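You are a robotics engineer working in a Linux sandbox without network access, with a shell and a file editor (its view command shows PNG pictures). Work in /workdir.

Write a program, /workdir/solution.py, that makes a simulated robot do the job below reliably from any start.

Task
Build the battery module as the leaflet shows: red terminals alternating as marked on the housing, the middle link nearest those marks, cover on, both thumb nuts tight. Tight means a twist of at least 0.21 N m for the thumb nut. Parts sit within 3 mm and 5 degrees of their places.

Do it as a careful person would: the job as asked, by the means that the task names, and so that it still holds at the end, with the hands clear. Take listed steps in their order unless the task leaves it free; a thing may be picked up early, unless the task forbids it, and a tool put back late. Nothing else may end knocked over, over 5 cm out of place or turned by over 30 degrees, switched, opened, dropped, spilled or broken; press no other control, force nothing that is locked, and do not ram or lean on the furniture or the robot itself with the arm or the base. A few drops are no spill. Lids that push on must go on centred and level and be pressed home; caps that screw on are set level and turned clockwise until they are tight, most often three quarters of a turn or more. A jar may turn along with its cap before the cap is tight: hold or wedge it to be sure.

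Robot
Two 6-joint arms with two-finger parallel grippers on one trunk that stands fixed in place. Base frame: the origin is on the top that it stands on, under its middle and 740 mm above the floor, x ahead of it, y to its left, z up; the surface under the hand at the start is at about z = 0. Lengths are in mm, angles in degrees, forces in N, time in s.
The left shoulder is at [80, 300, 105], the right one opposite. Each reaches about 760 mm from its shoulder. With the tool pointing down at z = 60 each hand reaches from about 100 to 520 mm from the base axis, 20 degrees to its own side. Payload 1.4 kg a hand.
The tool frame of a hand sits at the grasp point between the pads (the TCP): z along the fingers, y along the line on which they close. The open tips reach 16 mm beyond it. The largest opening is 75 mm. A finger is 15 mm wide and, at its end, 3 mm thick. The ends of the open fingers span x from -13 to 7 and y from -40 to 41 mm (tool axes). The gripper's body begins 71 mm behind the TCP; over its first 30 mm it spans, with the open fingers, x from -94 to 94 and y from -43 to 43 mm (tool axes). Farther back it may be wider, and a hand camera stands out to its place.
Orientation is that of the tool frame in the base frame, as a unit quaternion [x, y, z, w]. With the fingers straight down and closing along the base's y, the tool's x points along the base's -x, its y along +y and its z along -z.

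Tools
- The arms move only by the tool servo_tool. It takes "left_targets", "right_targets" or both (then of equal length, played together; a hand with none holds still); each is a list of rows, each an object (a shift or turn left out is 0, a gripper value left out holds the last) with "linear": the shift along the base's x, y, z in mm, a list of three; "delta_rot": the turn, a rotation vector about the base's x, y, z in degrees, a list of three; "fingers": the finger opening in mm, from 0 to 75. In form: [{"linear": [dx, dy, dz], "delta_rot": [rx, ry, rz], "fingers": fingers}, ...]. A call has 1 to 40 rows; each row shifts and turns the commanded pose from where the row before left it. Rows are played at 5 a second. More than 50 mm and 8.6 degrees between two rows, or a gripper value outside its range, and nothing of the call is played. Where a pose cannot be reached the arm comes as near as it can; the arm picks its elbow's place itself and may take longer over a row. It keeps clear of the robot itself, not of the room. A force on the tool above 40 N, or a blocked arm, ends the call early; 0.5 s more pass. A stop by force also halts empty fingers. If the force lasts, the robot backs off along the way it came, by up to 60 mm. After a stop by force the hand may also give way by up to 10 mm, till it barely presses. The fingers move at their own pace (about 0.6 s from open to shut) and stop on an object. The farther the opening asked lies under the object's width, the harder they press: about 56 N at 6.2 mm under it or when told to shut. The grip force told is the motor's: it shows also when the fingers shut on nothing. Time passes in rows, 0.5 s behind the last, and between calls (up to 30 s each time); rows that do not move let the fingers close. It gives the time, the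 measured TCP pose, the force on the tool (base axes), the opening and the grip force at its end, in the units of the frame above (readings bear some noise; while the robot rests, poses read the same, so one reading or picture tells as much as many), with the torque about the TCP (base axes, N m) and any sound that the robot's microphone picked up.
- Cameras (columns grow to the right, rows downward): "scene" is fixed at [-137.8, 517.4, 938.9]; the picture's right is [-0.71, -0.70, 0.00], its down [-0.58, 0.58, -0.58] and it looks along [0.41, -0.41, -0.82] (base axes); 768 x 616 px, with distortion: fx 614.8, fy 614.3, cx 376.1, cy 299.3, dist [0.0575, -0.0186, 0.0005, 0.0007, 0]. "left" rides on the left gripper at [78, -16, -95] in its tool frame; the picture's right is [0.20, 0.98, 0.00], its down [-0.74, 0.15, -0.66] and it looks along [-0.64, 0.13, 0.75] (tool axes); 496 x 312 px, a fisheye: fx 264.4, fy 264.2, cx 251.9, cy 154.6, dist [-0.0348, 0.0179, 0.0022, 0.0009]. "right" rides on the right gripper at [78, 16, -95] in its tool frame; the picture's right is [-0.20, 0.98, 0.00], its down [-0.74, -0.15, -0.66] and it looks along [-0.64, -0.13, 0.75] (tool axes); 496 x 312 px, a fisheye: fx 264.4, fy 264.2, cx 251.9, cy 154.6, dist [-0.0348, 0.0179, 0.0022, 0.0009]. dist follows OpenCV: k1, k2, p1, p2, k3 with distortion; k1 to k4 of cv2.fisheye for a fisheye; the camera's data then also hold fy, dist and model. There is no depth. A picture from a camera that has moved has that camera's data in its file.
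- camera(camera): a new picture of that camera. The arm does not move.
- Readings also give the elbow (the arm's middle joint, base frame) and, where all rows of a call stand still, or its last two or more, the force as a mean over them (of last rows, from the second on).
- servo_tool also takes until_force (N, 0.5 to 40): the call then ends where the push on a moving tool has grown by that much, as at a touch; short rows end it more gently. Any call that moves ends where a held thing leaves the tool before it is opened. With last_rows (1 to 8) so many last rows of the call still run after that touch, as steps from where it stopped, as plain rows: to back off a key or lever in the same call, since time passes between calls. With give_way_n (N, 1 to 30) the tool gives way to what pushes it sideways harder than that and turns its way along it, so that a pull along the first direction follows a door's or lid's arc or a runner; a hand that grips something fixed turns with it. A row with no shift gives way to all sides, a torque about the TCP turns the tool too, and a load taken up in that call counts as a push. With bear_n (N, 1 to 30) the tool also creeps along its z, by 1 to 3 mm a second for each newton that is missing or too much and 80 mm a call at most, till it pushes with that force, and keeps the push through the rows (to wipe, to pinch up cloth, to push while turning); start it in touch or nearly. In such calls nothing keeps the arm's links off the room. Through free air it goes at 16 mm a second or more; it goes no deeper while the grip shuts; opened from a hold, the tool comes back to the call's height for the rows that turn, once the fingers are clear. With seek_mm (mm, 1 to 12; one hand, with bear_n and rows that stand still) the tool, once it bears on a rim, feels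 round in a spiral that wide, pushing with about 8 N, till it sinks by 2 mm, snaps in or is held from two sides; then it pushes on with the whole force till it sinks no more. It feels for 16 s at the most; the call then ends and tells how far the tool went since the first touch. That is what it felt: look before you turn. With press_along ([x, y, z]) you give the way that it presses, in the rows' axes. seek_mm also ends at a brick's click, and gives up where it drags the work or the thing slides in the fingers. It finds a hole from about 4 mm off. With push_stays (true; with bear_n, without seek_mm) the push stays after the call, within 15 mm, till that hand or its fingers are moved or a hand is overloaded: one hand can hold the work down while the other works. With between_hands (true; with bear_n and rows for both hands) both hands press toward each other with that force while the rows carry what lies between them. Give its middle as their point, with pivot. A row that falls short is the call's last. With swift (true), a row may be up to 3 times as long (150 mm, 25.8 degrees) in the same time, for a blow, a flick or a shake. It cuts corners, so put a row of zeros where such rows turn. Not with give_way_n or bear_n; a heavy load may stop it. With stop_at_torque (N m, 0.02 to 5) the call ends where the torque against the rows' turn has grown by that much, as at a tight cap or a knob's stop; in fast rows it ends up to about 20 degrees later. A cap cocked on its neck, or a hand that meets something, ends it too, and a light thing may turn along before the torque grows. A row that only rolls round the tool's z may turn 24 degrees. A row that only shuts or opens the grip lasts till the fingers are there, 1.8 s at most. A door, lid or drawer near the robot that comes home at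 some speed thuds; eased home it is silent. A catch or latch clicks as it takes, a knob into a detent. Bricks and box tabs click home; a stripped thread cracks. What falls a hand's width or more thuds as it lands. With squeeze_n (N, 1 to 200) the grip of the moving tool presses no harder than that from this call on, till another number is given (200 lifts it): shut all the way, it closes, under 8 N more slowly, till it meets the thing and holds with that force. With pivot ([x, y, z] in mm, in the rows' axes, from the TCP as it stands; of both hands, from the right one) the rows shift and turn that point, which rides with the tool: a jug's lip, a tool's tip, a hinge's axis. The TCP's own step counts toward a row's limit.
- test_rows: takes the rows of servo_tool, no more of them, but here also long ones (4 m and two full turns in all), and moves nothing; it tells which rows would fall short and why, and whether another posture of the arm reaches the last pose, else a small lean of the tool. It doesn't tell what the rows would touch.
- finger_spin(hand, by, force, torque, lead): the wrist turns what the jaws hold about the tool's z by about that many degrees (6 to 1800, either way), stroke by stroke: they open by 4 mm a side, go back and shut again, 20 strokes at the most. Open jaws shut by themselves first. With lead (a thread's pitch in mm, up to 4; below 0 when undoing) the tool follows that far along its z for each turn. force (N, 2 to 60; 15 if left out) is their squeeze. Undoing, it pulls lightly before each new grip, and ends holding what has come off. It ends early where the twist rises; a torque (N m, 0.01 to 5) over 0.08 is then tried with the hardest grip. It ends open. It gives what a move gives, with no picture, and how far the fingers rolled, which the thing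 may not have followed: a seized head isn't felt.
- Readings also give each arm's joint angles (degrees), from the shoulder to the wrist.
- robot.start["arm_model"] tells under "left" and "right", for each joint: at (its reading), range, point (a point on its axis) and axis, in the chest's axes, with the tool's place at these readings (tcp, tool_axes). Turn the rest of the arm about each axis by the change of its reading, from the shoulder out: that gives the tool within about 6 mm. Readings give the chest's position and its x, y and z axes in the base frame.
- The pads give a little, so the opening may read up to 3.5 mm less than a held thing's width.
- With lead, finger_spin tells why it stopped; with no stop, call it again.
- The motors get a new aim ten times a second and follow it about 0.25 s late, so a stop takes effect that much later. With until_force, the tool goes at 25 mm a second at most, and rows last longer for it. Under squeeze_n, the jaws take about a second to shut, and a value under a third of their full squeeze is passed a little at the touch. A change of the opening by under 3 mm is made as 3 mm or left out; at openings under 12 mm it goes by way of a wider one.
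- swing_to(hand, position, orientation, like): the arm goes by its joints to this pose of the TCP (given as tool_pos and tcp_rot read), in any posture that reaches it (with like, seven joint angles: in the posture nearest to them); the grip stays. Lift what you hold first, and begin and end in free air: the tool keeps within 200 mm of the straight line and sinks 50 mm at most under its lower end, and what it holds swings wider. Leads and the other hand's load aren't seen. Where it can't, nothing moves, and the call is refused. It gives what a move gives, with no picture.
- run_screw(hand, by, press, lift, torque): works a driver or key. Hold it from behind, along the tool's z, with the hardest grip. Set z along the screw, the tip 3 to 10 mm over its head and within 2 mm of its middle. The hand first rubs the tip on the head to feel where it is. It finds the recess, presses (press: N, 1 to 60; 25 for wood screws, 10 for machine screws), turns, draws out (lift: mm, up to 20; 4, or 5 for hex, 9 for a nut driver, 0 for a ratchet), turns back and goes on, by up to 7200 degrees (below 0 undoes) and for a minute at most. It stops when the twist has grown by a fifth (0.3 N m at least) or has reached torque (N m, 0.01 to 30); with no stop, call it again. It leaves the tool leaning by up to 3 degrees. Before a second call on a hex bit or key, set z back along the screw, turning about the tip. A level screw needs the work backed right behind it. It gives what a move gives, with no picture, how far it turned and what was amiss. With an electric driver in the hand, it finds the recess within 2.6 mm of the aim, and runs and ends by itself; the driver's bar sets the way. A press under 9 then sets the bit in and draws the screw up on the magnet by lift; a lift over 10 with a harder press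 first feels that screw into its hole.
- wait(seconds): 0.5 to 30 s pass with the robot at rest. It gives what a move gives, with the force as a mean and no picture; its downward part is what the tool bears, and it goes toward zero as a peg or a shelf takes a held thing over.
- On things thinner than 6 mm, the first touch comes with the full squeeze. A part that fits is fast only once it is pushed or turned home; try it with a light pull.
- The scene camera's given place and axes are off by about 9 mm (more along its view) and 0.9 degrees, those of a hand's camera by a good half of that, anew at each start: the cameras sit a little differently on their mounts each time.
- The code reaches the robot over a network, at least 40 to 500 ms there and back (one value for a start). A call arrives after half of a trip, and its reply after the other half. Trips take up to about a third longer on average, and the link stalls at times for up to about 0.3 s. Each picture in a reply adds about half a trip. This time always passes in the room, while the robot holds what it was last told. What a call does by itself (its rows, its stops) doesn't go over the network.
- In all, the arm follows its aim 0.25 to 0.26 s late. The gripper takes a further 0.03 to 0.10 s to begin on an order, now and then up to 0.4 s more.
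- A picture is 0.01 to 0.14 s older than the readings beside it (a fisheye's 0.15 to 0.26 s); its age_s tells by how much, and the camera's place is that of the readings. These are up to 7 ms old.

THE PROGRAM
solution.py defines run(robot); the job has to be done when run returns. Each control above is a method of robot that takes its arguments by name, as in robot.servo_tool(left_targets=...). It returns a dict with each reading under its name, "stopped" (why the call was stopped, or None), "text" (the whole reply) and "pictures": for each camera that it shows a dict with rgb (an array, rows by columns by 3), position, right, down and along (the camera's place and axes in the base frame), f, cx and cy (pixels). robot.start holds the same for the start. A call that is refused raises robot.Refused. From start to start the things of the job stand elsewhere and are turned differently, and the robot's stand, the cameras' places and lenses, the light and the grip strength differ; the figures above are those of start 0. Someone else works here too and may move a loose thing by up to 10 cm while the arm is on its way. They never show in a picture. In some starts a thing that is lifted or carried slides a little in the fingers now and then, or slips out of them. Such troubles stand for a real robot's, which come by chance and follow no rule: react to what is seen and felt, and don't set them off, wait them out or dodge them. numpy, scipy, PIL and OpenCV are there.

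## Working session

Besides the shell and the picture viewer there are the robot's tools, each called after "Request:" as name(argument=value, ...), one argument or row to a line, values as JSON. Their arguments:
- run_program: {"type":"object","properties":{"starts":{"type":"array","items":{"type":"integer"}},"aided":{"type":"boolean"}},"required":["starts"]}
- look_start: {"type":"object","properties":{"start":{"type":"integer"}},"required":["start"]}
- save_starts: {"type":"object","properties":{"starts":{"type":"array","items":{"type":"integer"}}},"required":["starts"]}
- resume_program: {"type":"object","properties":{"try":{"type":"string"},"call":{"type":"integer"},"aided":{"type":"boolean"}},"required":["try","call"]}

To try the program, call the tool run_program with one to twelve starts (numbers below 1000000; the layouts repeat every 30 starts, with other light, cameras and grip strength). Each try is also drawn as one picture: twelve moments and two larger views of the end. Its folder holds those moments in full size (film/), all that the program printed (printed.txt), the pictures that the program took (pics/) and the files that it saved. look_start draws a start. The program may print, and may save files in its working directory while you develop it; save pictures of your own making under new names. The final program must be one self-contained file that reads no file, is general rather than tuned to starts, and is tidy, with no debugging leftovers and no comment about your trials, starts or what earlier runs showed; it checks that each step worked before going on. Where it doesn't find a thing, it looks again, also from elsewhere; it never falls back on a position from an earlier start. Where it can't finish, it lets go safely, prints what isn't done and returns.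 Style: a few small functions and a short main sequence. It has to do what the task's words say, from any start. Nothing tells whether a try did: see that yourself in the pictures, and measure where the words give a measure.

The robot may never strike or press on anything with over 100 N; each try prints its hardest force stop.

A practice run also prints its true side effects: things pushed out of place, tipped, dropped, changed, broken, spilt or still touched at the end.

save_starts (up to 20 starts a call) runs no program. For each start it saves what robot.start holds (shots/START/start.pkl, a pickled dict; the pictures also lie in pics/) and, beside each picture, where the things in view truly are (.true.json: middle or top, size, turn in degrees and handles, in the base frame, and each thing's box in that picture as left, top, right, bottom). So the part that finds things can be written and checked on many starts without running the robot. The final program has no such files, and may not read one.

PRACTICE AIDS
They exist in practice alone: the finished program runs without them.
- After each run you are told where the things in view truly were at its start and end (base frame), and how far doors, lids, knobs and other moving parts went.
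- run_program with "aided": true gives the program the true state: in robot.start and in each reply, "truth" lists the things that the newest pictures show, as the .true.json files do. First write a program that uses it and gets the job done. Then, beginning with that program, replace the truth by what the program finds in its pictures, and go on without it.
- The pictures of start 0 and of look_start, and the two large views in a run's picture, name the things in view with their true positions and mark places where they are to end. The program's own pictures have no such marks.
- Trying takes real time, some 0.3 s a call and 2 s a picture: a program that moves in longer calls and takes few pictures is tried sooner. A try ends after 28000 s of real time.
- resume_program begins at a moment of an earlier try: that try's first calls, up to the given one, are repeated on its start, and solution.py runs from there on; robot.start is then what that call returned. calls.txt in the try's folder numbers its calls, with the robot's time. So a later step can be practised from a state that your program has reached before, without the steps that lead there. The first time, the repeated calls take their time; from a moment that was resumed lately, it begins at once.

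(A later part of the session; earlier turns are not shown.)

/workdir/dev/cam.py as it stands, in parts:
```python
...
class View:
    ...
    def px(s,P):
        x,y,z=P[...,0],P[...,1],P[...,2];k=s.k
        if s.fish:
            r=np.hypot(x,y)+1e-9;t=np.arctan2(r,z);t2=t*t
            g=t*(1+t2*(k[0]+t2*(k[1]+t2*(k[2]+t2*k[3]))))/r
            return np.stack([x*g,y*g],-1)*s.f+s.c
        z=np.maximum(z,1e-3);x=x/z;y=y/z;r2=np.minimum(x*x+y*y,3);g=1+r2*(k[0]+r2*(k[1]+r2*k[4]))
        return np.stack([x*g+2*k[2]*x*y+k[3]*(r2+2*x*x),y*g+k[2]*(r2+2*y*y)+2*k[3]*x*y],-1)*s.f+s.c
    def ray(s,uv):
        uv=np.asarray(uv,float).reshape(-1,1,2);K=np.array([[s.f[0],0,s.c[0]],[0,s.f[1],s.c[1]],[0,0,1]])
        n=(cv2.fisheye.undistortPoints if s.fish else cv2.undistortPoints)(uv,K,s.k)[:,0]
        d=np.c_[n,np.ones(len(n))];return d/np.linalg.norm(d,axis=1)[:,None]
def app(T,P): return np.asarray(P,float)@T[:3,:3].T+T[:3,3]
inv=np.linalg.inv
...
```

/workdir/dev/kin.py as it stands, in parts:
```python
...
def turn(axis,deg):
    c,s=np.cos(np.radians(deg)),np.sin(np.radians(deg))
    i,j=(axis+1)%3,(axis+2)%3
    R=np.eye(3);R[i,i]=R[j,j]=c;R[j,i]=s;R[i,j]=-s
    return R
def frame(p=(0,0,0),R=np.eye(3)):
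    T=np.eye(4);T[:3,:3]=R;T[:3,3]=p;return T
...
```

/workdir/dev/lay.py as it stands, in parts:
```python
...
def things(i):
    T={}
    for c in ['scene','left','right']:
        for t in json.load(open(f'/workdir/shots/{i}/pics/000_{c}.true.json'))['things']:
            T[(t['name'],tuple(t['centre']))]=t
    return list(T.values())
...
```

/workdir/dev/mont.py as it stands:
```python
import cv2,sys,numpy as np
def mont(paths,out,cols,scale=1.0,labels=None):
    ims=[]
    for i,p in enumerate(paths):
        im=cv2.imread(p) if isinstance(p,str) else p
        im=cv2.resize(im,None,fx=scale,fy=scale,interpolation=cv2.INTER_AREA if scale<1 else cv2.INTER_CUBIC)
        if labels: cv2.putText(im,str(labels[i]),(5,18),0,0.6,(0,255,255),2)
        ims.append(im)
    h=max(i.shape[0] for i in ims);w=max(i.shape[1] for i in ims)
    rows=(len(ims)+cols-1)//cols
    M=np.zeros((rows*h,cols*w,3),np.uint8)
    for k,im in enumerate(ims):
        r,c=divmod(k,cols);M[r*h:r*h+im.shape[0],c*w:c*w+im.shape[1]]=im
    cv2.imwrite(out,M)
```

View /workdir/dev/a.png

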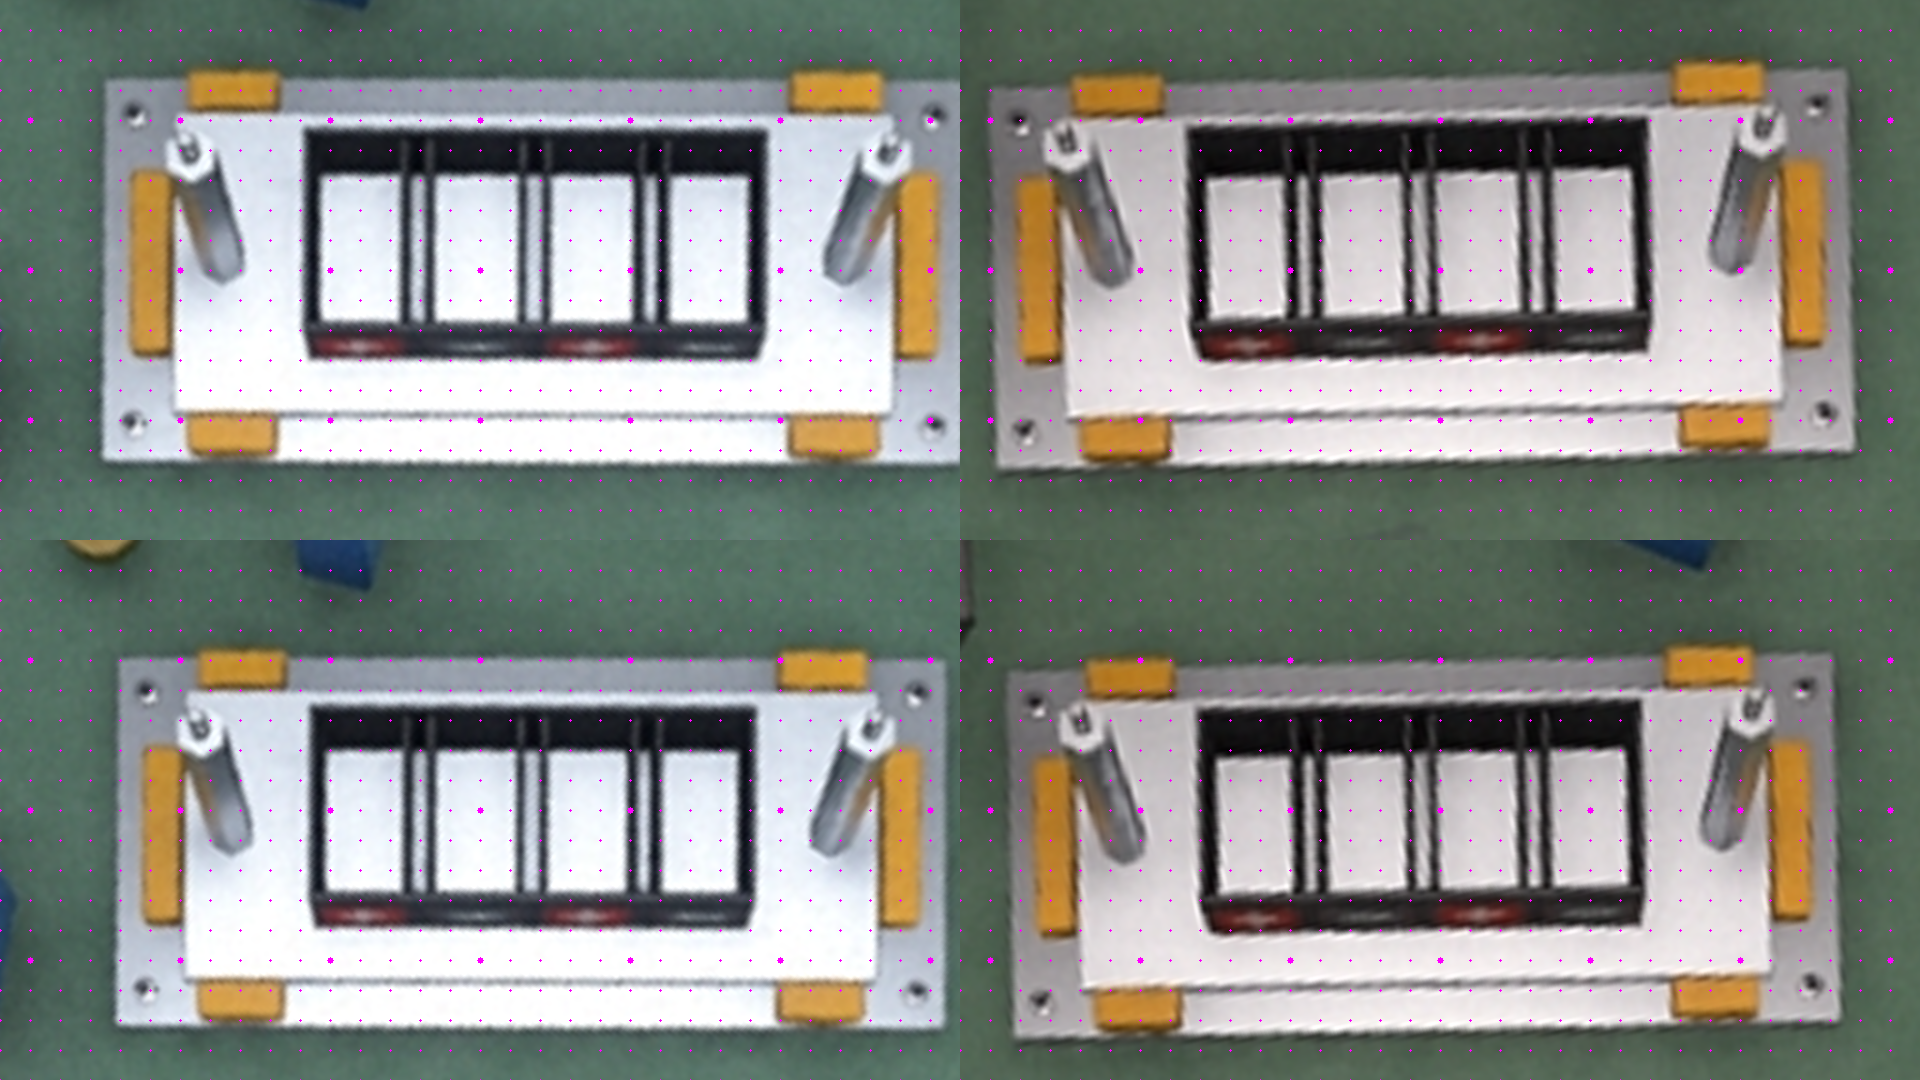

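```bash
cd /workdir/dev; cat > vis.py <<'E'
import numpy as np,cv2
from cam import *
from scipy.ndimage import map_coordinates
NAMES='table steel black amber red blue tan orange copper brass yellow other'.split()
TABLE,STEEL,BLACK,AMBER,RED,BLUE,TAN,ORANGE,COPPER,BRASS,YELLOW,OTHER=range(12)
# hue, hue half-width, sat lo, sat hi, val lo, val hi
COLOURS={TABLE:(145,35,.15,.6,.15,2),STEEL:(0,999,-1,.2,.25,2),BLACK:(0,999,-1,2,-1,.27),AMBER:(38,10,.62,2,.35,2),RED:(0,13,.5,2,.2,2),
 BLUE:(215,22,.5,2,.12,2),TAN:(43,14,.25,.6,.3,2),ORANGE:(20,11,.62,2,.3,2),COPPER:(22,16,.4,2,.15,2),BRASS:(48,22,.42,2,.12,2),YELLOW:(52,10,.55,2,.35,2)}
def classes(rgb):
    im=rgb.astype(np.float32)/255
    sm=cv2.GaussianBlur(im,(0,0),0.8)
    r,g,b=sm[::4,::4].reshape(-1,3).T
    m=(g>1.18*r)&(g>1.02*b)&(g>0.12)
    gain=np.array([.34,.49,.39])/np.median(np.c_[r,g,b][m],0) if m.sum()>100 else np.ones(3)
    gain=gain.astype(np.float32)
    h,s,v=cv2.split(cv2.cvtColor(sm*gain,cv2.COLOR_RGB2HSV))
    ramp=lambda x:np.clip(x+.5,0,1)
    out=np.full((12,)+h.shape,.5,np.float32)
    for k,(h0,dh,s0,s1,v0,v1) in COLOURS.items():
        out[k]=ramp((dh-abs((h-h0+180)%360-180))/8)*ramp((s-s0)/.12)*ramp((s1-s)/.12)*ramp((v-v0)/.1)*ramp((v1-v)/.1)
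    return im*gain,out
def loft(a,b,mat):
    return np.array(a,float),np.array(b,float),mat
def prism(xy,z0,z1,mat):
    xy=np.array(xy,float);return loft(np.c_[xy,np.full(len(xy),z0)],np.c_[xy,np.full(len(xy),z1)],mat)
def box(x,y,sx,sy,z0,z1,mat):
    return prism([(x+i*sx/2,y+j*sy/2) for i,j in((-1,-1),(1,-1),(1,1),(-1,1))],z0,z1,mat)
def rod(x,y,r,z0,z1,mat,n=12,a0=0):
    a=np.arange(n)*2*np.pi/n+a0;return prism(np.c_[x+r*np.cos(a),y+r*np.sin(a)],z0,z1,mat)
class Model:
    def __init__(s,solids):
        s.solids=solids;E=[];N=[];D=[];first=[];M=[]
        for a,b,mat in solids:
            a2,b2=np.roll(a,-1,0),np.roll(b,-1,0);n=len(a)
            nrm=np.vstack([np.cross(b2-a,b-a2),np.cross(a,a2).sum(0),np.cross(b,b2).sum(0)])
            mid=np.vstack([(a+a2+b+b2)/4,a.mean(0),b.mean(0)])
            nrm*=(np.sign(((mid-mid[-2:].mean(0))*nrm).sum(1))/np.linalg.norm(nrm,axis=1))[:,None]
            first.append(sum(map(len,N)));N.append(nrm);D.append((nrm*mid).sum(1));sd=nrm[:n]
            E+=[np.stack(x,1) for x in((a,a2,sd,np.tile(nrm[n],(n,1))),(b,b2,sd,np.tile(nrm[n+1],(n,1))),(a,b,sd,np.roll(sd,1,0)))]
            M+=[mat]*3*n
        s.edges=np.vstack(E);s.edge_mat=np.array(M);s.N=np.vstack(N);s.D=np.concatenate(D);s.first=first
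        s.mat=np.array([m for _,_,m in solids])
    def cast(s,T,rays):
        """T: model in camera frame"""
        o=-T[:3,:3].T@T[:3,3];den=((rays@T[:3,:3])@s.N.T).astype(np.float32);den[den==0]=1e-9
        t=(s.D-s.N@o).astype(np.float32)/den
        t0=np.maximum.reduceat(np.where(den<0,t,np.float32(0)),s.first,1);t1=np.minimum.reduceat(np.where(den>0,t,np.float32(1e5)),s.first,1)
        t0[t0>=t1]=np.inf;k=t0.argmin(1)
        return t0[np.arange(len(k)),k],s.mat[k]
def cast(scene,rays):
    d=np.full(len(rays),np.inf);m=np.full(len(rays),OTHER)
    for mod,T in scene:
        d2,m2=mod.cast(T,rays);m=np.where(d2<d,m2,m);d=np.minimum(d,d2)
    return d,m
def unit(v): return v/(np.linalg.norm(v,axis=-1,keepdims=True)+1e-12)
def outline(view,mod,T,scene,step=5,off=1.6):
    A,B,n1,n2=mod.edges.transpose(1,0,2);o=-T[:3,:3].T@T[:3,3]
    sil=np.flatnonzero(((n1*(A-o)).sum(1)<0)!=((n2*(A-o)).sum(1)<0))
    ln=np.linalg.norm(view.px(app(T,A[sil]))-view.px(app(T,B[sil])),axis=1)
    n=np.clip(np.round(ln/step),ln>1.2,60).astype(int);e=np.repeat(sil,n)
    t=(np.arange(n.sum())-np.repeat(np.cumsum(n)-n,n)+.5)/np.repeat(n,n)
    P=app(T,A[e]+(B-A)[e]*t[:,None]);out=unit(np.cross(P,(B-A)[e]@T[:3,:3].T))
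    out*=np.sign((out*((n1+n2)[e]@T[:3,:3].T)).sum(1))[:,None]
    uv=view.px(P);h,w=view.rgb.shape[:2]
    k=(uv>3).all(1)&(uv<(w-4,h-4)).all(1)&(P[:,2]>15);e,t,P,out,uv=e[k],t[k],P[k],out[k],uv[k]
    tang=unit(view.px(P+.05*unit((B-A)[e])@T[:3,:3].T)-uv);nrm=np.c_[-tang[:,1],tang[:,0]]
    nrm*=np.sign((nrm*(view.px(P+.05*out)-uv)).sum(1))[:,None]
    dist=np.linalg.norm(P,axis=1);mat=mod.edge_mat[e];n=len(P);a=out*off/view.f[0]
    d,m=cast(scene,np.vstack([unit(P),unit(unit(P)+a),unit(unit(P)-a)]))
    k=(d[:n]>dist-.7)&(m[n:2*n]!=mat)&(m[2*n:]==mat)&(d[n:2*n]>dist-12)
    return dict(e=e[k],t=t[k],P=app(inv(T),P[k]),uv=uv[k],n=nrm[k],mat=mat[k],outer=m[n:2*n][k])
def sample(img,xy):
    return cv2.remap(img,xy[...,0].astype(np.float32),xy[...,1].astype(np.float32),cv2.INTER_LINEAR,borderMode=cv2.BORDER_REPLICATE)
def search(view,o,R):
    """edge offsets along the normals"""
    s=np.arange(-R-3,R+3.1,.5);n=o['n'];xy=o['uv'][:,None]+s[None,:,None]*n[:,None];tg=np.c_[-n[:,1],n[:,0]][:,None]
    prof=sum(sample(view.im,xy+k*tg) for k in(-1,0,1))/3
    g=np.linalg.norm(prof[:,2:]-prof[:,:-2],axis=2);g=np.pad(g,((0,0),(1,1)))
    own=np.zeros_like(g)
    for m in np.unique(o['mat']):
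        k=o['mat']==m;own[k]=sample(view.cls[m],xy[k])
    c=slice(6,-6);fit=own[:,2:-10]*(1-own[:,10:-2])
    gc,gl,gr=g[:,c],g[:,5:-7],g[:,7:-5]
    sc=np.where((gc>=gl)&(gc>=gr),np.minimum(gc/.05,1)**2*gc**.5*(fit+.03),0)*np.exp(-.5*(s[c]/R)**2)
    j=sc.argmax(1);i=np.arange(len(j))
    d=s[c][j]+.25*(gl-gr)[i,j]/np.minimum((gl+gr-2*gc)[i,j],-1e-6)
    w=np.minimum(gc[i,j]/.06,1)*np.minimum(fit[i,j]*2+.1,1)*(sc[i,j]>0)
    return np.where(w>0,d,0),w
def expm(x): return frame(x[:3],Rot.from_rotvec(x[3:],degrees=True).as_matrix())
def logm(T): return np.r_[T[:3,3],Rot.from_matrix(T[:3,:3]).as_rotvec(degrees=True)]
def track(view,mod,T,others=(),radii=(10,6,4,2.5,2),sig=(20,20,20,8,8,8)):
    T0=T;W=np.diag(1/np.array(sig,float)**2)
    for R in radii:
        o=outline(view,mod,T,[(mod,T)]+list(others))
        if len(o['e'])<5: return T,0,o
        d,w=search(view,o,R);goal=(o['uv']*o['n']).sum(1)+d
        res=lambda T:(view.px(app(T,o['P']))*o['n']).sum(1)-goal
        J=np.stack([(res(T@expm(x))-res(T))/.01 for x in np.eye(6)*.01],1);r0=res(T);x=np.zeros(6);x0=logm(inv(T0)@T)
        for c in (R/2,R/3,R/4,R/5,R/5):
            r=r0+J@x;ww=w/(1+(r/c)**2)**2*.3
            x=-np.linalg.solve(J.T@(J*ww[:,None])+W,J.T@(ww*r0)+W@x0)
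        T=T@expm(x)
    o['r']=r0+J@x;o['w']=w;o['goal']=goal
    return T,np.mean(w*(abs(o['r'])<1)),o
def coarse(view,mod,T,others=(),R=44,rolls=(-6,-3,0,3,6)):
    o=outline(view,mod,T,[(mod,T)]+list(others),step=8);best=(-1e9,)
    c=o['uv'].mean(0);S=np.stack(np.meshgrid(*[np.arange(-R,R+1,2.)]*2),-1).reshape(-1,2)
    bl={m:cv2.GaussianBlur(view.cls[m],(0,0),1.5) for m in np.unique(o['mat'])}
    axis=view.ray(c)[0]
    for a in rolls:
        Rr=Rot.from_rotvec(axis*a,degrees=True).as_matrix()
        uv=view.px(app(T,o['P'])@Rr.T);sc=0
        for m in bl:
            k=o['mat']==m;xy=uv[k][None]+S[:,None]
            sc=sc+(sample(bl[m],xy-2.5*o['n'][k])-sample(bl[m],xy+2.5*o['n'][k])).sum(1)*(.3 if m==STEEL else 1)
        j=sc.argmax()
        if sc[j]>best[0]: best=(sc[j],Rr,S[j])
    b=view.ray(c+best[2])[0]
    return frame(R=Rot.from_rotvec(np.cross(axis,b)).as_matrix()@best[1])@T
def prep(p):
    v=View(p);v.im,v.cls=classes(v.rgb);return v
def draw(view,os,k=3,gamma=.7):
    im=cv2.resize(((view.rgb[...,::-1]/255.)**gamma*255).astype(np.uint8),None,fx=k,fy=k,interpolation=cv2.INTER_CUBIC)
    for o in os:
        for i,(u,n) in enumerate(zip(o['uv'],o['n'])):
            t=np.array([-n[1],n[0]]);p=(u+.5)*k-.5
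            ok='r' not in o or (abs(o['r'][i])<1 and o['w'][i]>.3)
            cv2.line(im,tuple(((p-t*k*.8)*16).astype(int)),tuple(((p+t*k*.8)*16).astype(int)),(0,255,0) if ok else (255,0,255),1,cv2.LINE_AA,4)
    return im[::-1,::-1].copy() if view.fish else im
E
cat > geo.py <<'E'
from vis import *
HP=dict(fx=286,fy=128,fz=6,cx=100,cy=57,cl=30,cw=12,cz=16,ex=127,el=60,bz=14,tx=150,ty=64,tz=52,wall=2.5,pitch=38.5,slot=6,rib=2,rz=50,px=103,pr=8,pz=130,sr=3,sz=148,mw=26,m0=20,m1=42,pa=0)
def housing(p=HP):
    g=type('G',(),p);S=[box(0,0,g.fx,g.fy,0,g.fz,STEEL),box(0,0,240,100,g.fz,g.bz,STEEL)]
    for i in(-1,1):
        S+=[box(i*g.cx,j*g.cy,g.cl,g.cw,g.fz,g.cz,AMBER) for j in(-1,1)]+[box(i*g.ex,0,g.cw,g.el,g.fz,g.cz,AMBER)]
        S+=[box(0,i*(g.ty-g.wall)/2,g.tx,g.wall,g.bz,g.tz,BLACK),box(i*(g.tx-g.wall)/2,0,g.wall,g.ty,g.bz,g.tz,BLACK)]
        S+=[box(k*g.pitch+i*(g.slot+g.rib)/2,0,g.rib,g.ty-2,g.bz,g.rz,BLACK) for k in(-1,0,1)]
        S+=[rod(i*g.px,0,g.pr,g.bz,g.pz,STEEL,6,g.pa),rod(i*g.px,0,g.sr,g.pz,g.sz,STEEL,8)]
    S+=[box(k*g.pitch,-g.ty/2,g.mw,.4,g.m0,g.m1,RED) for k in(-1.5,.5)]
    return Model(S)
E
cat > t1.py <<'E'
from geo import *;from mont import *
import pickle,time
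np.set_printoptions(precision=2,suppress=True,linewidth=200)
L=pickle.load(open('../runs/005_start3/log.pkl','rb'))
H=frame((373,0,0),turn(2,-90));M=housing();ims=[];out=[]
P=[list(r['pictures'].values())[0] for tag,h,c,r in L if tag=='housing']
P=[P[i] for i in (2,3,4,5,6,7,8,9,10,13,14,15,16)]
L=pickle.load(open('../runs/004_start3/log.pkl','rb'))
P+=[list(r['pictures'].values())[0] for tag,r in L if tag=='pic'][5:]
for p in P:
    t=time.time();v=prep(p);T0=inv(v.T)@H
    T=coarse(v,M,T0);T,q,o=track(v,M,T,radii=(12,10,8,6,4,3,2.5,2))
    print(round(q,2),len(o['e']),logm(inv(v.T)@H@inv(T)),time.time()-t);ims.append(draw(v,[o],1.25));out.append((p,T))
pickle.dump(out,open('hviews.pkl','wb'))
mont(ims,'a.png',3,1,list(range(30)))
E
python3 t1.py
```

```text
0.65 418 [  5.06 -12.34   3.22   0.09   1.49   4.7 ] 0.14146780967712402
0.66 376 [ 8.73 -9.05  1.39  2.76  0.06  2.84] 0.10671806335449219
0.56 276 [  1.28 -10.39  -3.36   3.18   0.33   2.73] 0.08220076560974121
0.62 240 [-2.59 -7.54 -4.    3.65 -0.22  1.06] 0.07849907875061035
0.58 261 [-4.66 -2.3  -1.    3.85 -0.99 -0.45] 0.08539319038391113
0.58 254 [-2.19 -2.17 -3.75  4.18  0.44  1.54] 0.08484172821044922
0.64 349 [11.07 -2.79  4.9   3.12  0.22  3.08] 0.09784483909606934
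0.63 416 [  4.99 -13.24   6.08  -1.8    1.03   5.01] 0.10332083702087402
0.52 252 [  1.9  -12.6   -1.88   2.27   0.77   2.92] 0.07173919677734375
0.66 348 [  2.56 -11.38  -3.42  -2.67   1.44  -1.09] 0.09785151481628418
0.6 208 [ 6.12 -3.75 -0.1  -1.74 -0.01 -2.43] 0.07984495162963867
0.63 224 [ 4.67 -2.56 -2.43 -1.3  -0.09 -3.12] 0.07433748245239258
0.63 339 [-1.05 -6.14  1.16 -1.4   1.82 -0.42] 0.09488773345947266
0.53 392 [ -1.24 -12.51   2.21  -0.15   1.86   4.3 ] 0.10099601745605469
0.41 473 [ 1.46 -6.62  4.02  2.73  1.83  4.19] 0.11199188232421875
0.39 541 [ 0.96 -3.55  3.08  2.94  2.5   3.84] 0.13300251960754395
0.21 584 [  3.7  -11.37   2.01  -0.52   4.76   3.15] 0.13919353485107422
0.26 540 [-8.41 -1.82  4.68  0.94  4.57  5.72] 0.13603925704956055
0.4 445 [ 6.12 -9.73  5.03  0.3   1.16  4.85] 0.1100921630859375
```

View /workdir/dev/a.png

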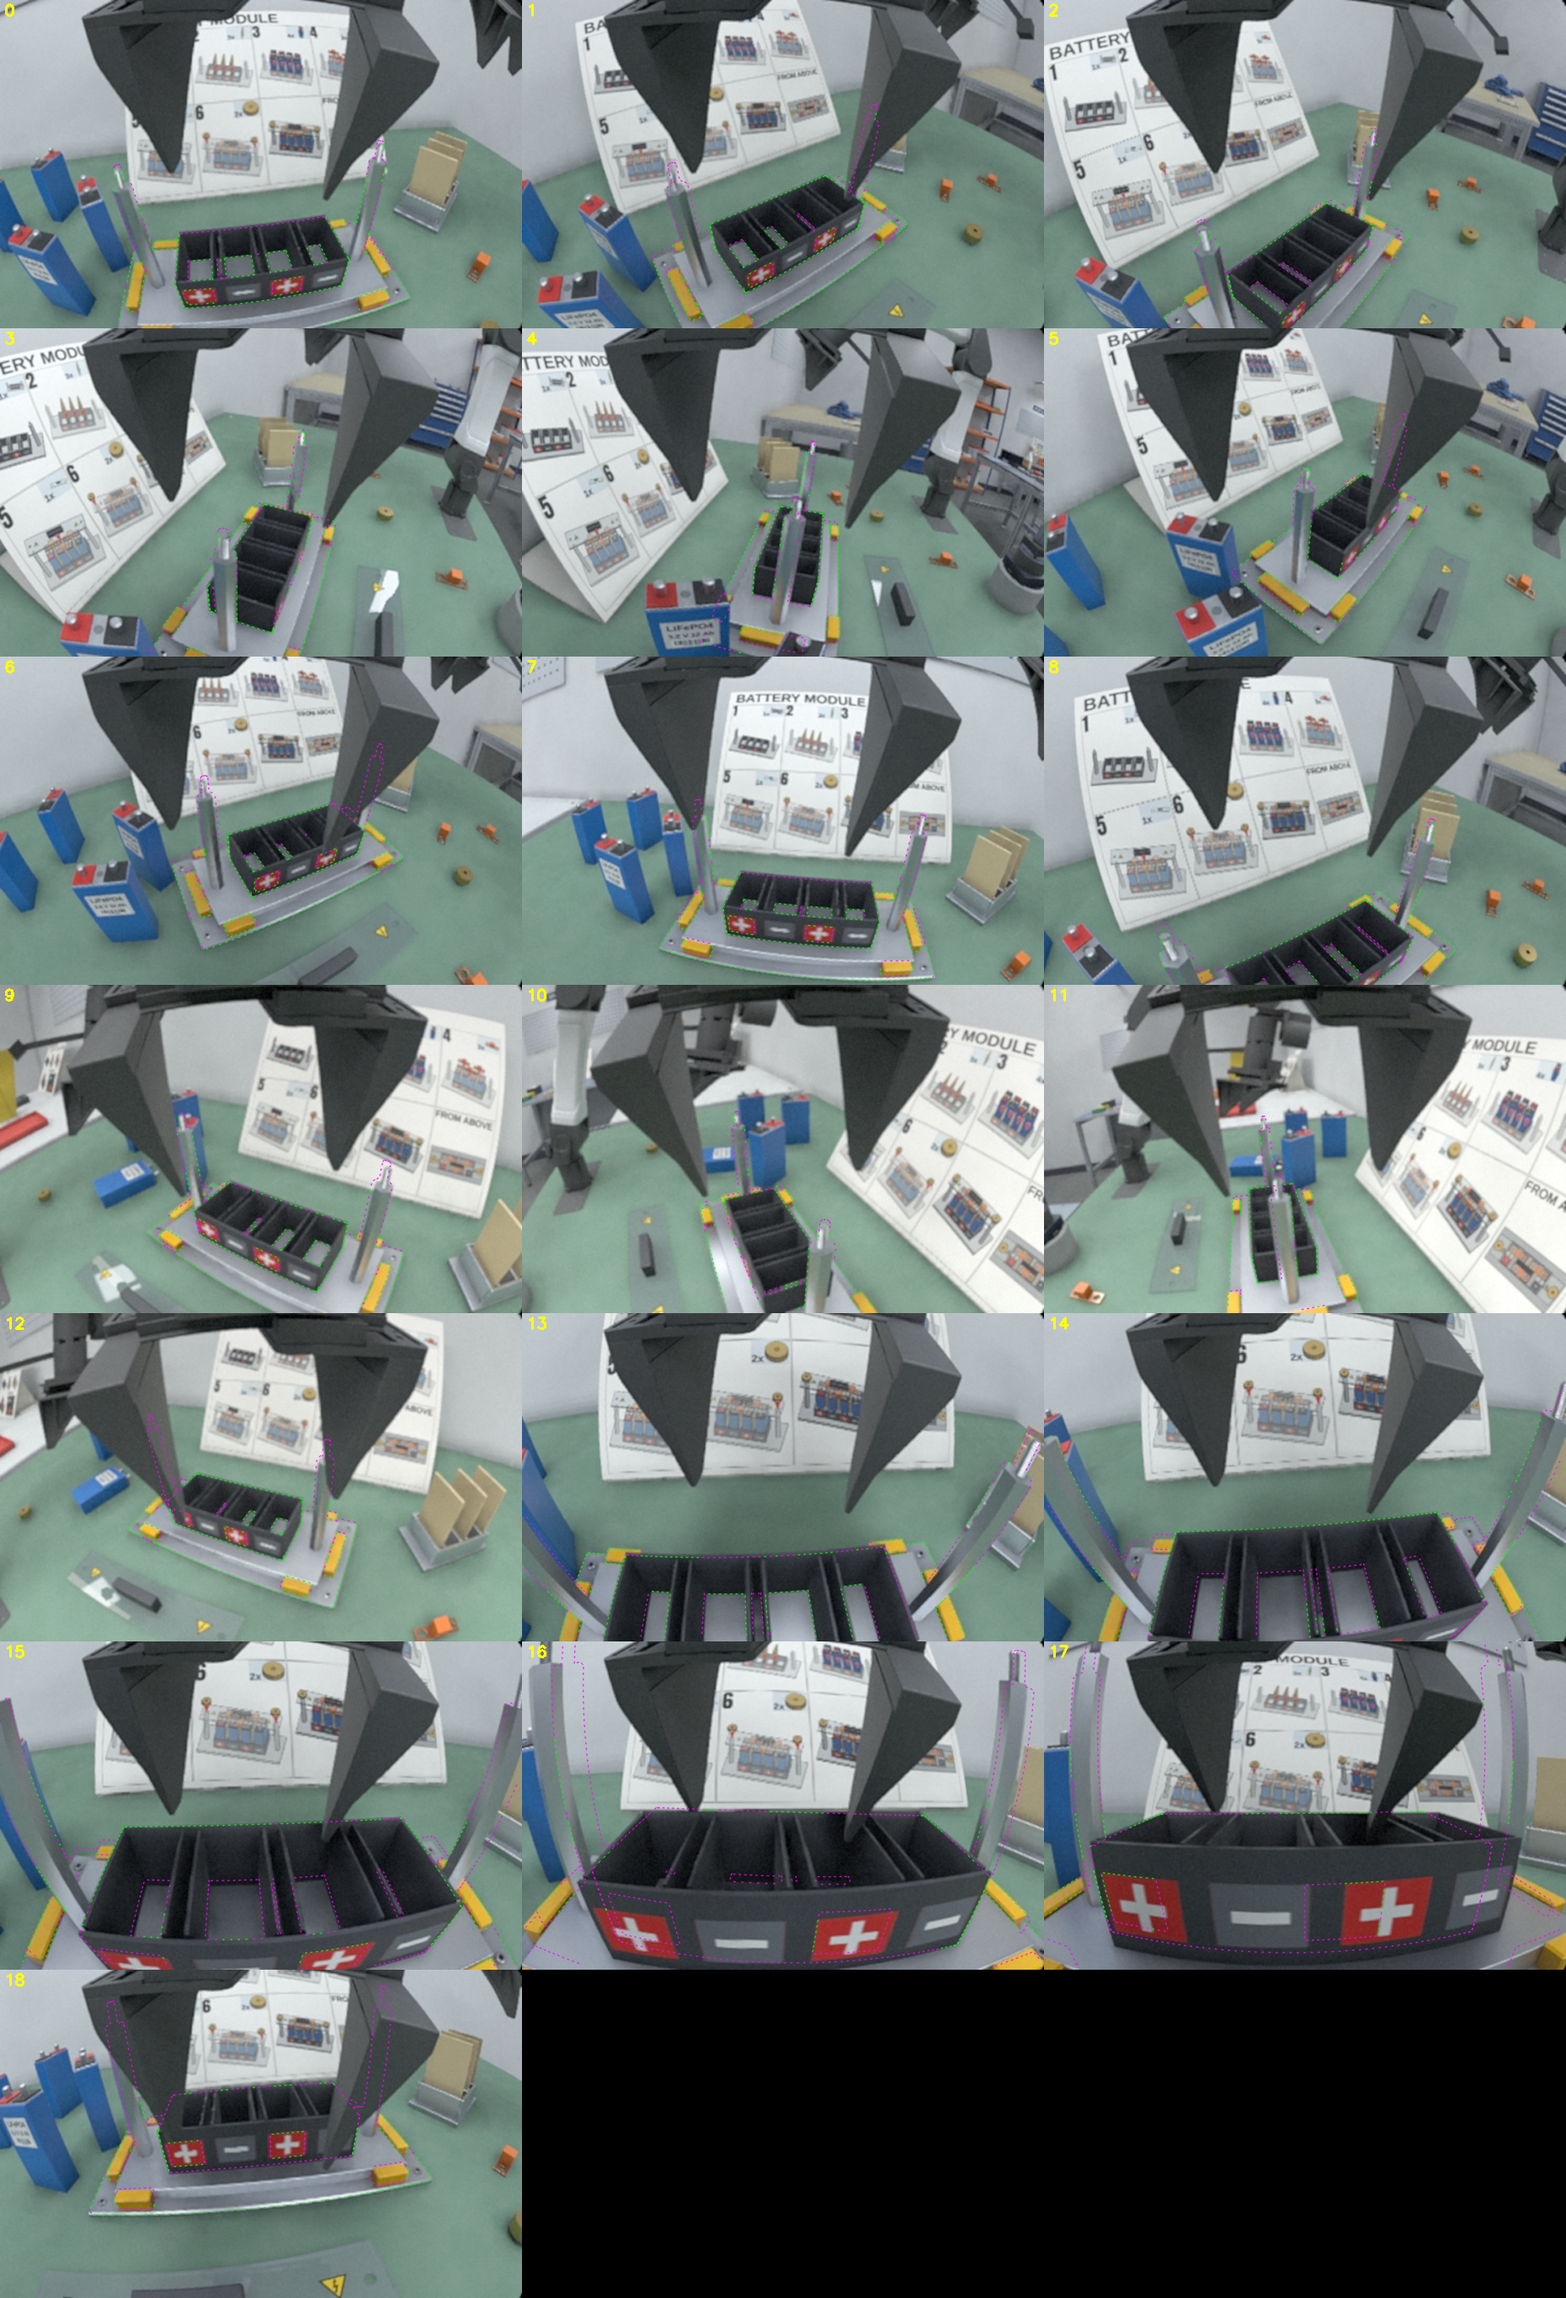

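```bash
cd /workdir/dev; python3 -c "
import pickle,cv2,numpy as np
from mont import *
L=pickle.load(open('../runs/005_start3/log.pkl','rb'))
def ims(t): return [(255*(list(r['pictures'].values())[0]['rgb'][::-1,::-1,::-1]/255.)**.6).astype(np.uint8) for tag,h,c,r in L if tag==t]
g=ims('grip');c=ims('cell');l=ims('link');n=ims('nut');h=ims('housing')
def z(a,x,y,w=100): return cv2.resize(a[y:y+int(w*.63),x:x+w],(620,390),interpolation=cv2.INTER_CUBIC)
mont([z(g[i],0,0,496) for i in (0,3,6)]+[z(c[1],195,140,110),z(l[2],180,160,120),z(n[1],170,150,110),z(h[5],170,185,90),z(h[10],60,245,100),z(h[5],30,250,100)],'a.png',3)
"
```

```text
(no output)
```

View /workdir/dev/a.png

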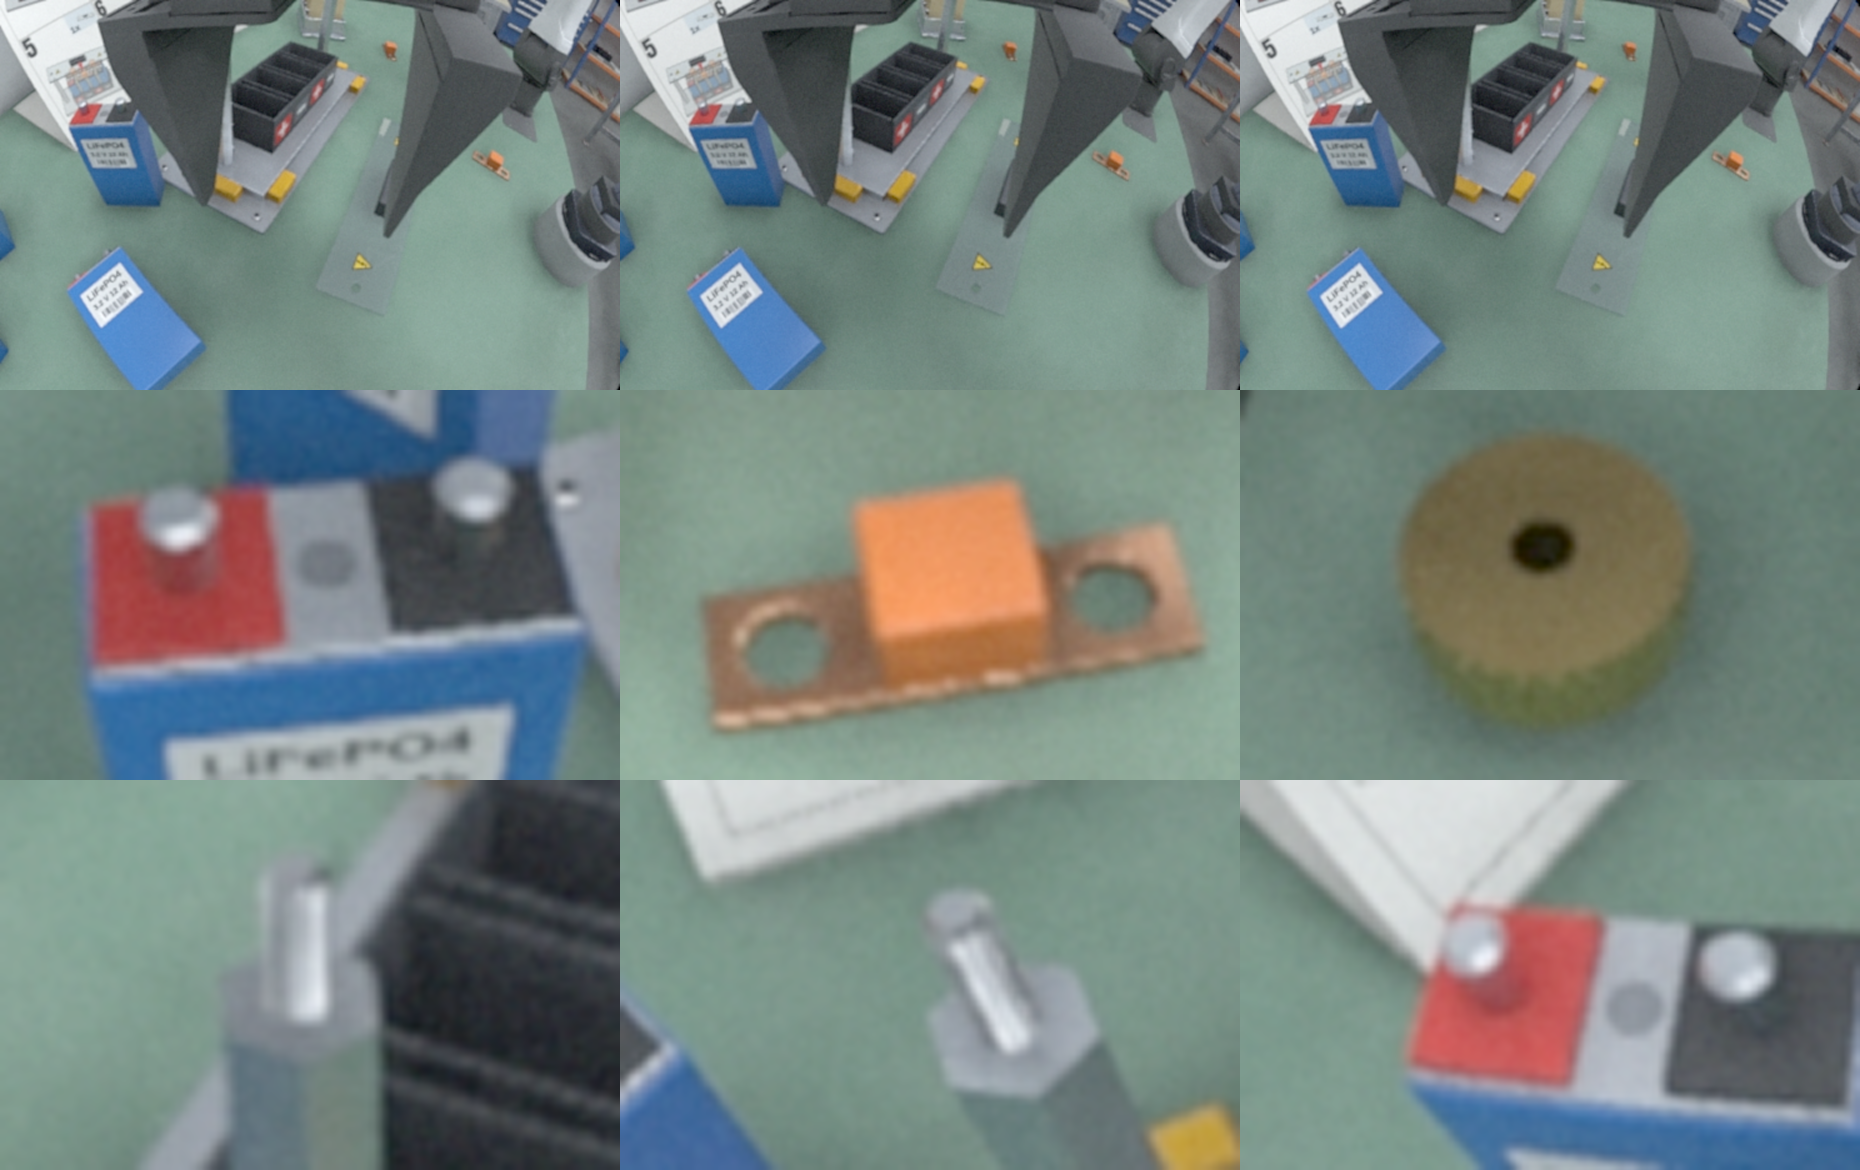

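```bash
cd /workdir/dev; cat >> geo.py <<'E'
HP.update(pz=128,sz=146,pa=0,bx=240,by=100,
 cx_=26,cy_=56,ch=98,clid=1,tl=21,tw=24,tc=17,tp=16,tr=4,th=108,
 ll=56,lw=17,lt=3,kl=18,kw=16,kz=17,hx=19,hr=5,
 nr=14,nh=16,nhr=3, st=4,sw=56,sh=94,
 vl=232,vw=58,vt=3,gl=60,gw=12,gz=25,vhx=103,vhr=4.5,yx=82,yl=16,yw=16,
 ox=124,oy=74,oz=4,wx=100,wy=62,wz=34)
def cell(p=HP):
    g=type('G',(),p)
    return Model([box(0,0,g.cx_,g.cy_,0,g.ch,BLUE),box(0,0,g.cx_-1,g.cy_-1,g.ch,g.ch+.3,STEEL),box(0,-g.tc,g.tw,g.tl,g.ch,g.ch+g.clid,RED),box(0,g.tc,g.tw,g.tl,g.ch,g.ch+g.clid,BLACK)]+[rod(0,j*g.tp,g.tr,g.ch,g.th,STEEL,8) for j in(-1,1)])
def link(p=HP):
    g=type('G',(),p)
    return Model([box(0,0,g.ll,g.lw,0,g.lt,COPPER),box(0,0,g.kl,g.kw,g.lt,g.kz,ORANGE)]+[rod(j*g.hx,0,g.hr,g.lt-.1,g.lt+.1,TABLE) for j in(-1,1)])
def nut(p=HP):
    g=type('G',(),p)
    return Model([rod(0,0,g.nr,0,g.nh,BRASS,20),rod(0,0,g.nhr,g.nh,g.nh+.1,BLACK,8)])
def sep(p=HP):
    g=type('G',(),p)
    return Model([box(0,0,g.st,g.sw,0,g.sh,TAN)])
def cover(p=HP):
    g=type('G',(),p)
    return Model([box(0,0,g.vl,g.vw,0,g.vt,OTHER),box(0,0,g.gl,g.gw,g.vt,g.gz,BLACK)]+[rod(j*g.vhx,0,g.vhr,g.vt-.1,g.vt+.1,TABLE) for j in(-1,1)]+
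      [prism([(j*g.yx-g.yl/2,-g.yw/2),(j*g.yx+g.yl/2,-g.yw/2),(j*g.yx,g.yw/2)],g.vt,g.vt+.1,YELLOW) for j in(-1,1)])
def holder(p=HP):
    g=type('G',(),p)
    return Model([box(0,0,g.ox,g.oy,0,g.oz,STEEL),box(0,0,g.wx,g.wy,g.oz,g.wz,STEEL)])
MAKE={'small cell':cell,'cell link':link,'thumb nut':nut,'cell separator':sep,'module cover':cover,'slotted holder':holder,'module housing':housing}
def tpose(t): return frame(t['centre'][:2]+[0 if 'hous' in t['name'] else t['foot_top_z'][0]],turn(2,t['yaw']))
import os,json
if os.path.exists('/workdir/dev/dims.json'): HP.update(json.load(open('/workdir/dev/dims.json')))
E
cat > ba.py <<'E'
from geo import *;from mont import *
import pickle,time,sys
np.set_printoptions(precision=2,suppress=True,linewidth=200)
def ba(views,keys,iters,radii,objfree=False):
    # views: dict(v,T (world in cam),objs [(name,pose)])
    for it in range(iters):
        M={n:f(HP) for n,f in MAKE.items()};Md=[{n:f({**HP,k:HP[k]+.01}) for n,f in MAKE.items()} for k in keys]
        Hs=np.eye(len(keys))/3**2;gs=np.zeros(len(keys));R=radii[min(it,len(radii)-1)];back=[];tot=[]
        for V in views:
            v=V['v'];sc=[(M[n],V['T']@P) for n,P in V['objs']]+V.get('occ',[]);Jp=[];Jc=[];r=[];ww=[];V['os']=[]
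            for n,P in V['objs']:
                o=outline(v,M[n],V['T']@P,sc,step=3)
                if len(o['e'])<3: continue
                d,w=search(v,o,R)
                pt=lambda m:m.edges[o['e'],0]*(1-o['t'][:,None])+m.edges[o['e'],1]*o['t'][:,None]
                f=lambda T,X:(v.px(app(T@P,X))*o['n']).sum(1)
                X=pt(M[n]);f0=f(V['T'],X)
                Jc.append(np.stack([(f(expm(x)@V['T'],X)-f0)/.01 for x in np.eye(6)*.01],1))
                Jp.append(np.stack([(f(V['T'],pt(m[n]))-f0)/.01 for m in Md],1));r.append(-d);ww.append(w/(1+(d/(R/2.5))**2)**2)
                o['r']=d;o['w']=w;V['os'].append(o)
            Jp,Jc,r,ww=map(np.concatenate,(Jp,Jc,r,ww));V['q']=np.mean(abs(r[ww>.1])<.7)
            A=Jc.T@(Jc*ww[:,None])+np.eye(6)*.05;B=Jc.T@(Jp*ww[:,None]);a=Jc.T@(ww*r)
            Hs+=Jp.T@(Jp*ww[:,None])-B.T@np.linalg.solve(A,B);gs+=Jp.T@(ww*r)-B.T@np.linalg.solve(A,a);back.append((A,B,a))
        dp=-np.linalg.solve(Hs,gs)
        for k,d in zip(keys,dp): HP[k]=float(HP[k]+d)
        for V,(A,B,a) in zip(views,back): V['T']=expm(-np.linalg.solve(A,a+B@dp))@V['T']
    print(np.array([V['q'] for V in views]))
    print(' '.join(f'{k}={HP[k]:.2f}({s:.2f})' for k,s in zip(keys,np.sqrt(np.diag(np.linalg.inv(Hs))))))
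if __name__=='__main__':
    from lay import things
    th=things(3);views=[]
    for i,(p,T) in enumerate(pickle.load(open('hviews.pkl','rb'))):
        objs=[(t['name'],tpose(t)) for t in th if not(9<=i<=12 and t['centre'][:2]==[356,209])]
        views.append(dict(v=prep(p),T=T@inv(frame((373,0,0),turn(2,-90))),objs=objs))
    keys='fx fy cx cy cl cw cz ex el bz tx ty tz wall pitch slot rib rz px pr pz sz mw m0 m1 ch'.split()
    ba(views[:14],keys,14,[5,5,5,4,4,4,3,3,3,2.5,2])
    M=housing(HP);H=frame((373,0,0),turn(2,-90))
    for V in views[14:]:
        T=coarse(V['v'],M,V['T']@H);V['T']=track(V['v'],M,T,radii=(16,16,12,12,10,8,6,4,3,2.5,2))[0]@inv(H)
    ba(views,keys,10,[4,4,3,3,3,2.5,2])
    json.dump(HP,open('dims.json','w'))
    mont([draw(V['v'],V['os'],1.9) for V in [views[i] for i in (0,1,14,16)]],'a.png',2)
    pickle.dump([(V['T'],V['v'].T) for V in views],open('hba.pkl','wb'))
E
time python3 ba.py
```

```text
Traceback (most recent call last):
  File "/workdir/dev/ba.py", line 36, in <module>
    ba(views[:14],keys,14,[5,5,5,4,4,4,3,3,3,2.5,2])
    ~~^^^^^^^^^^^^^^^^^^^^^^^^^^^^^^^^^^^^^^^^^^^^^^
  File "/workdir/dev/ba.py", line 10, in ba
    v=V['v'];sc=[(M[n],V['T']@P) for n,P in V['objs']]+V.get('occ',[]);Jp=[];Jc=[];r=[];ww=[];V['os']=[]
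                  ~^^^
KeyError: 'leaflet'

real	0m0.928s
user	0m0.899s
sys	0m0.188s
```

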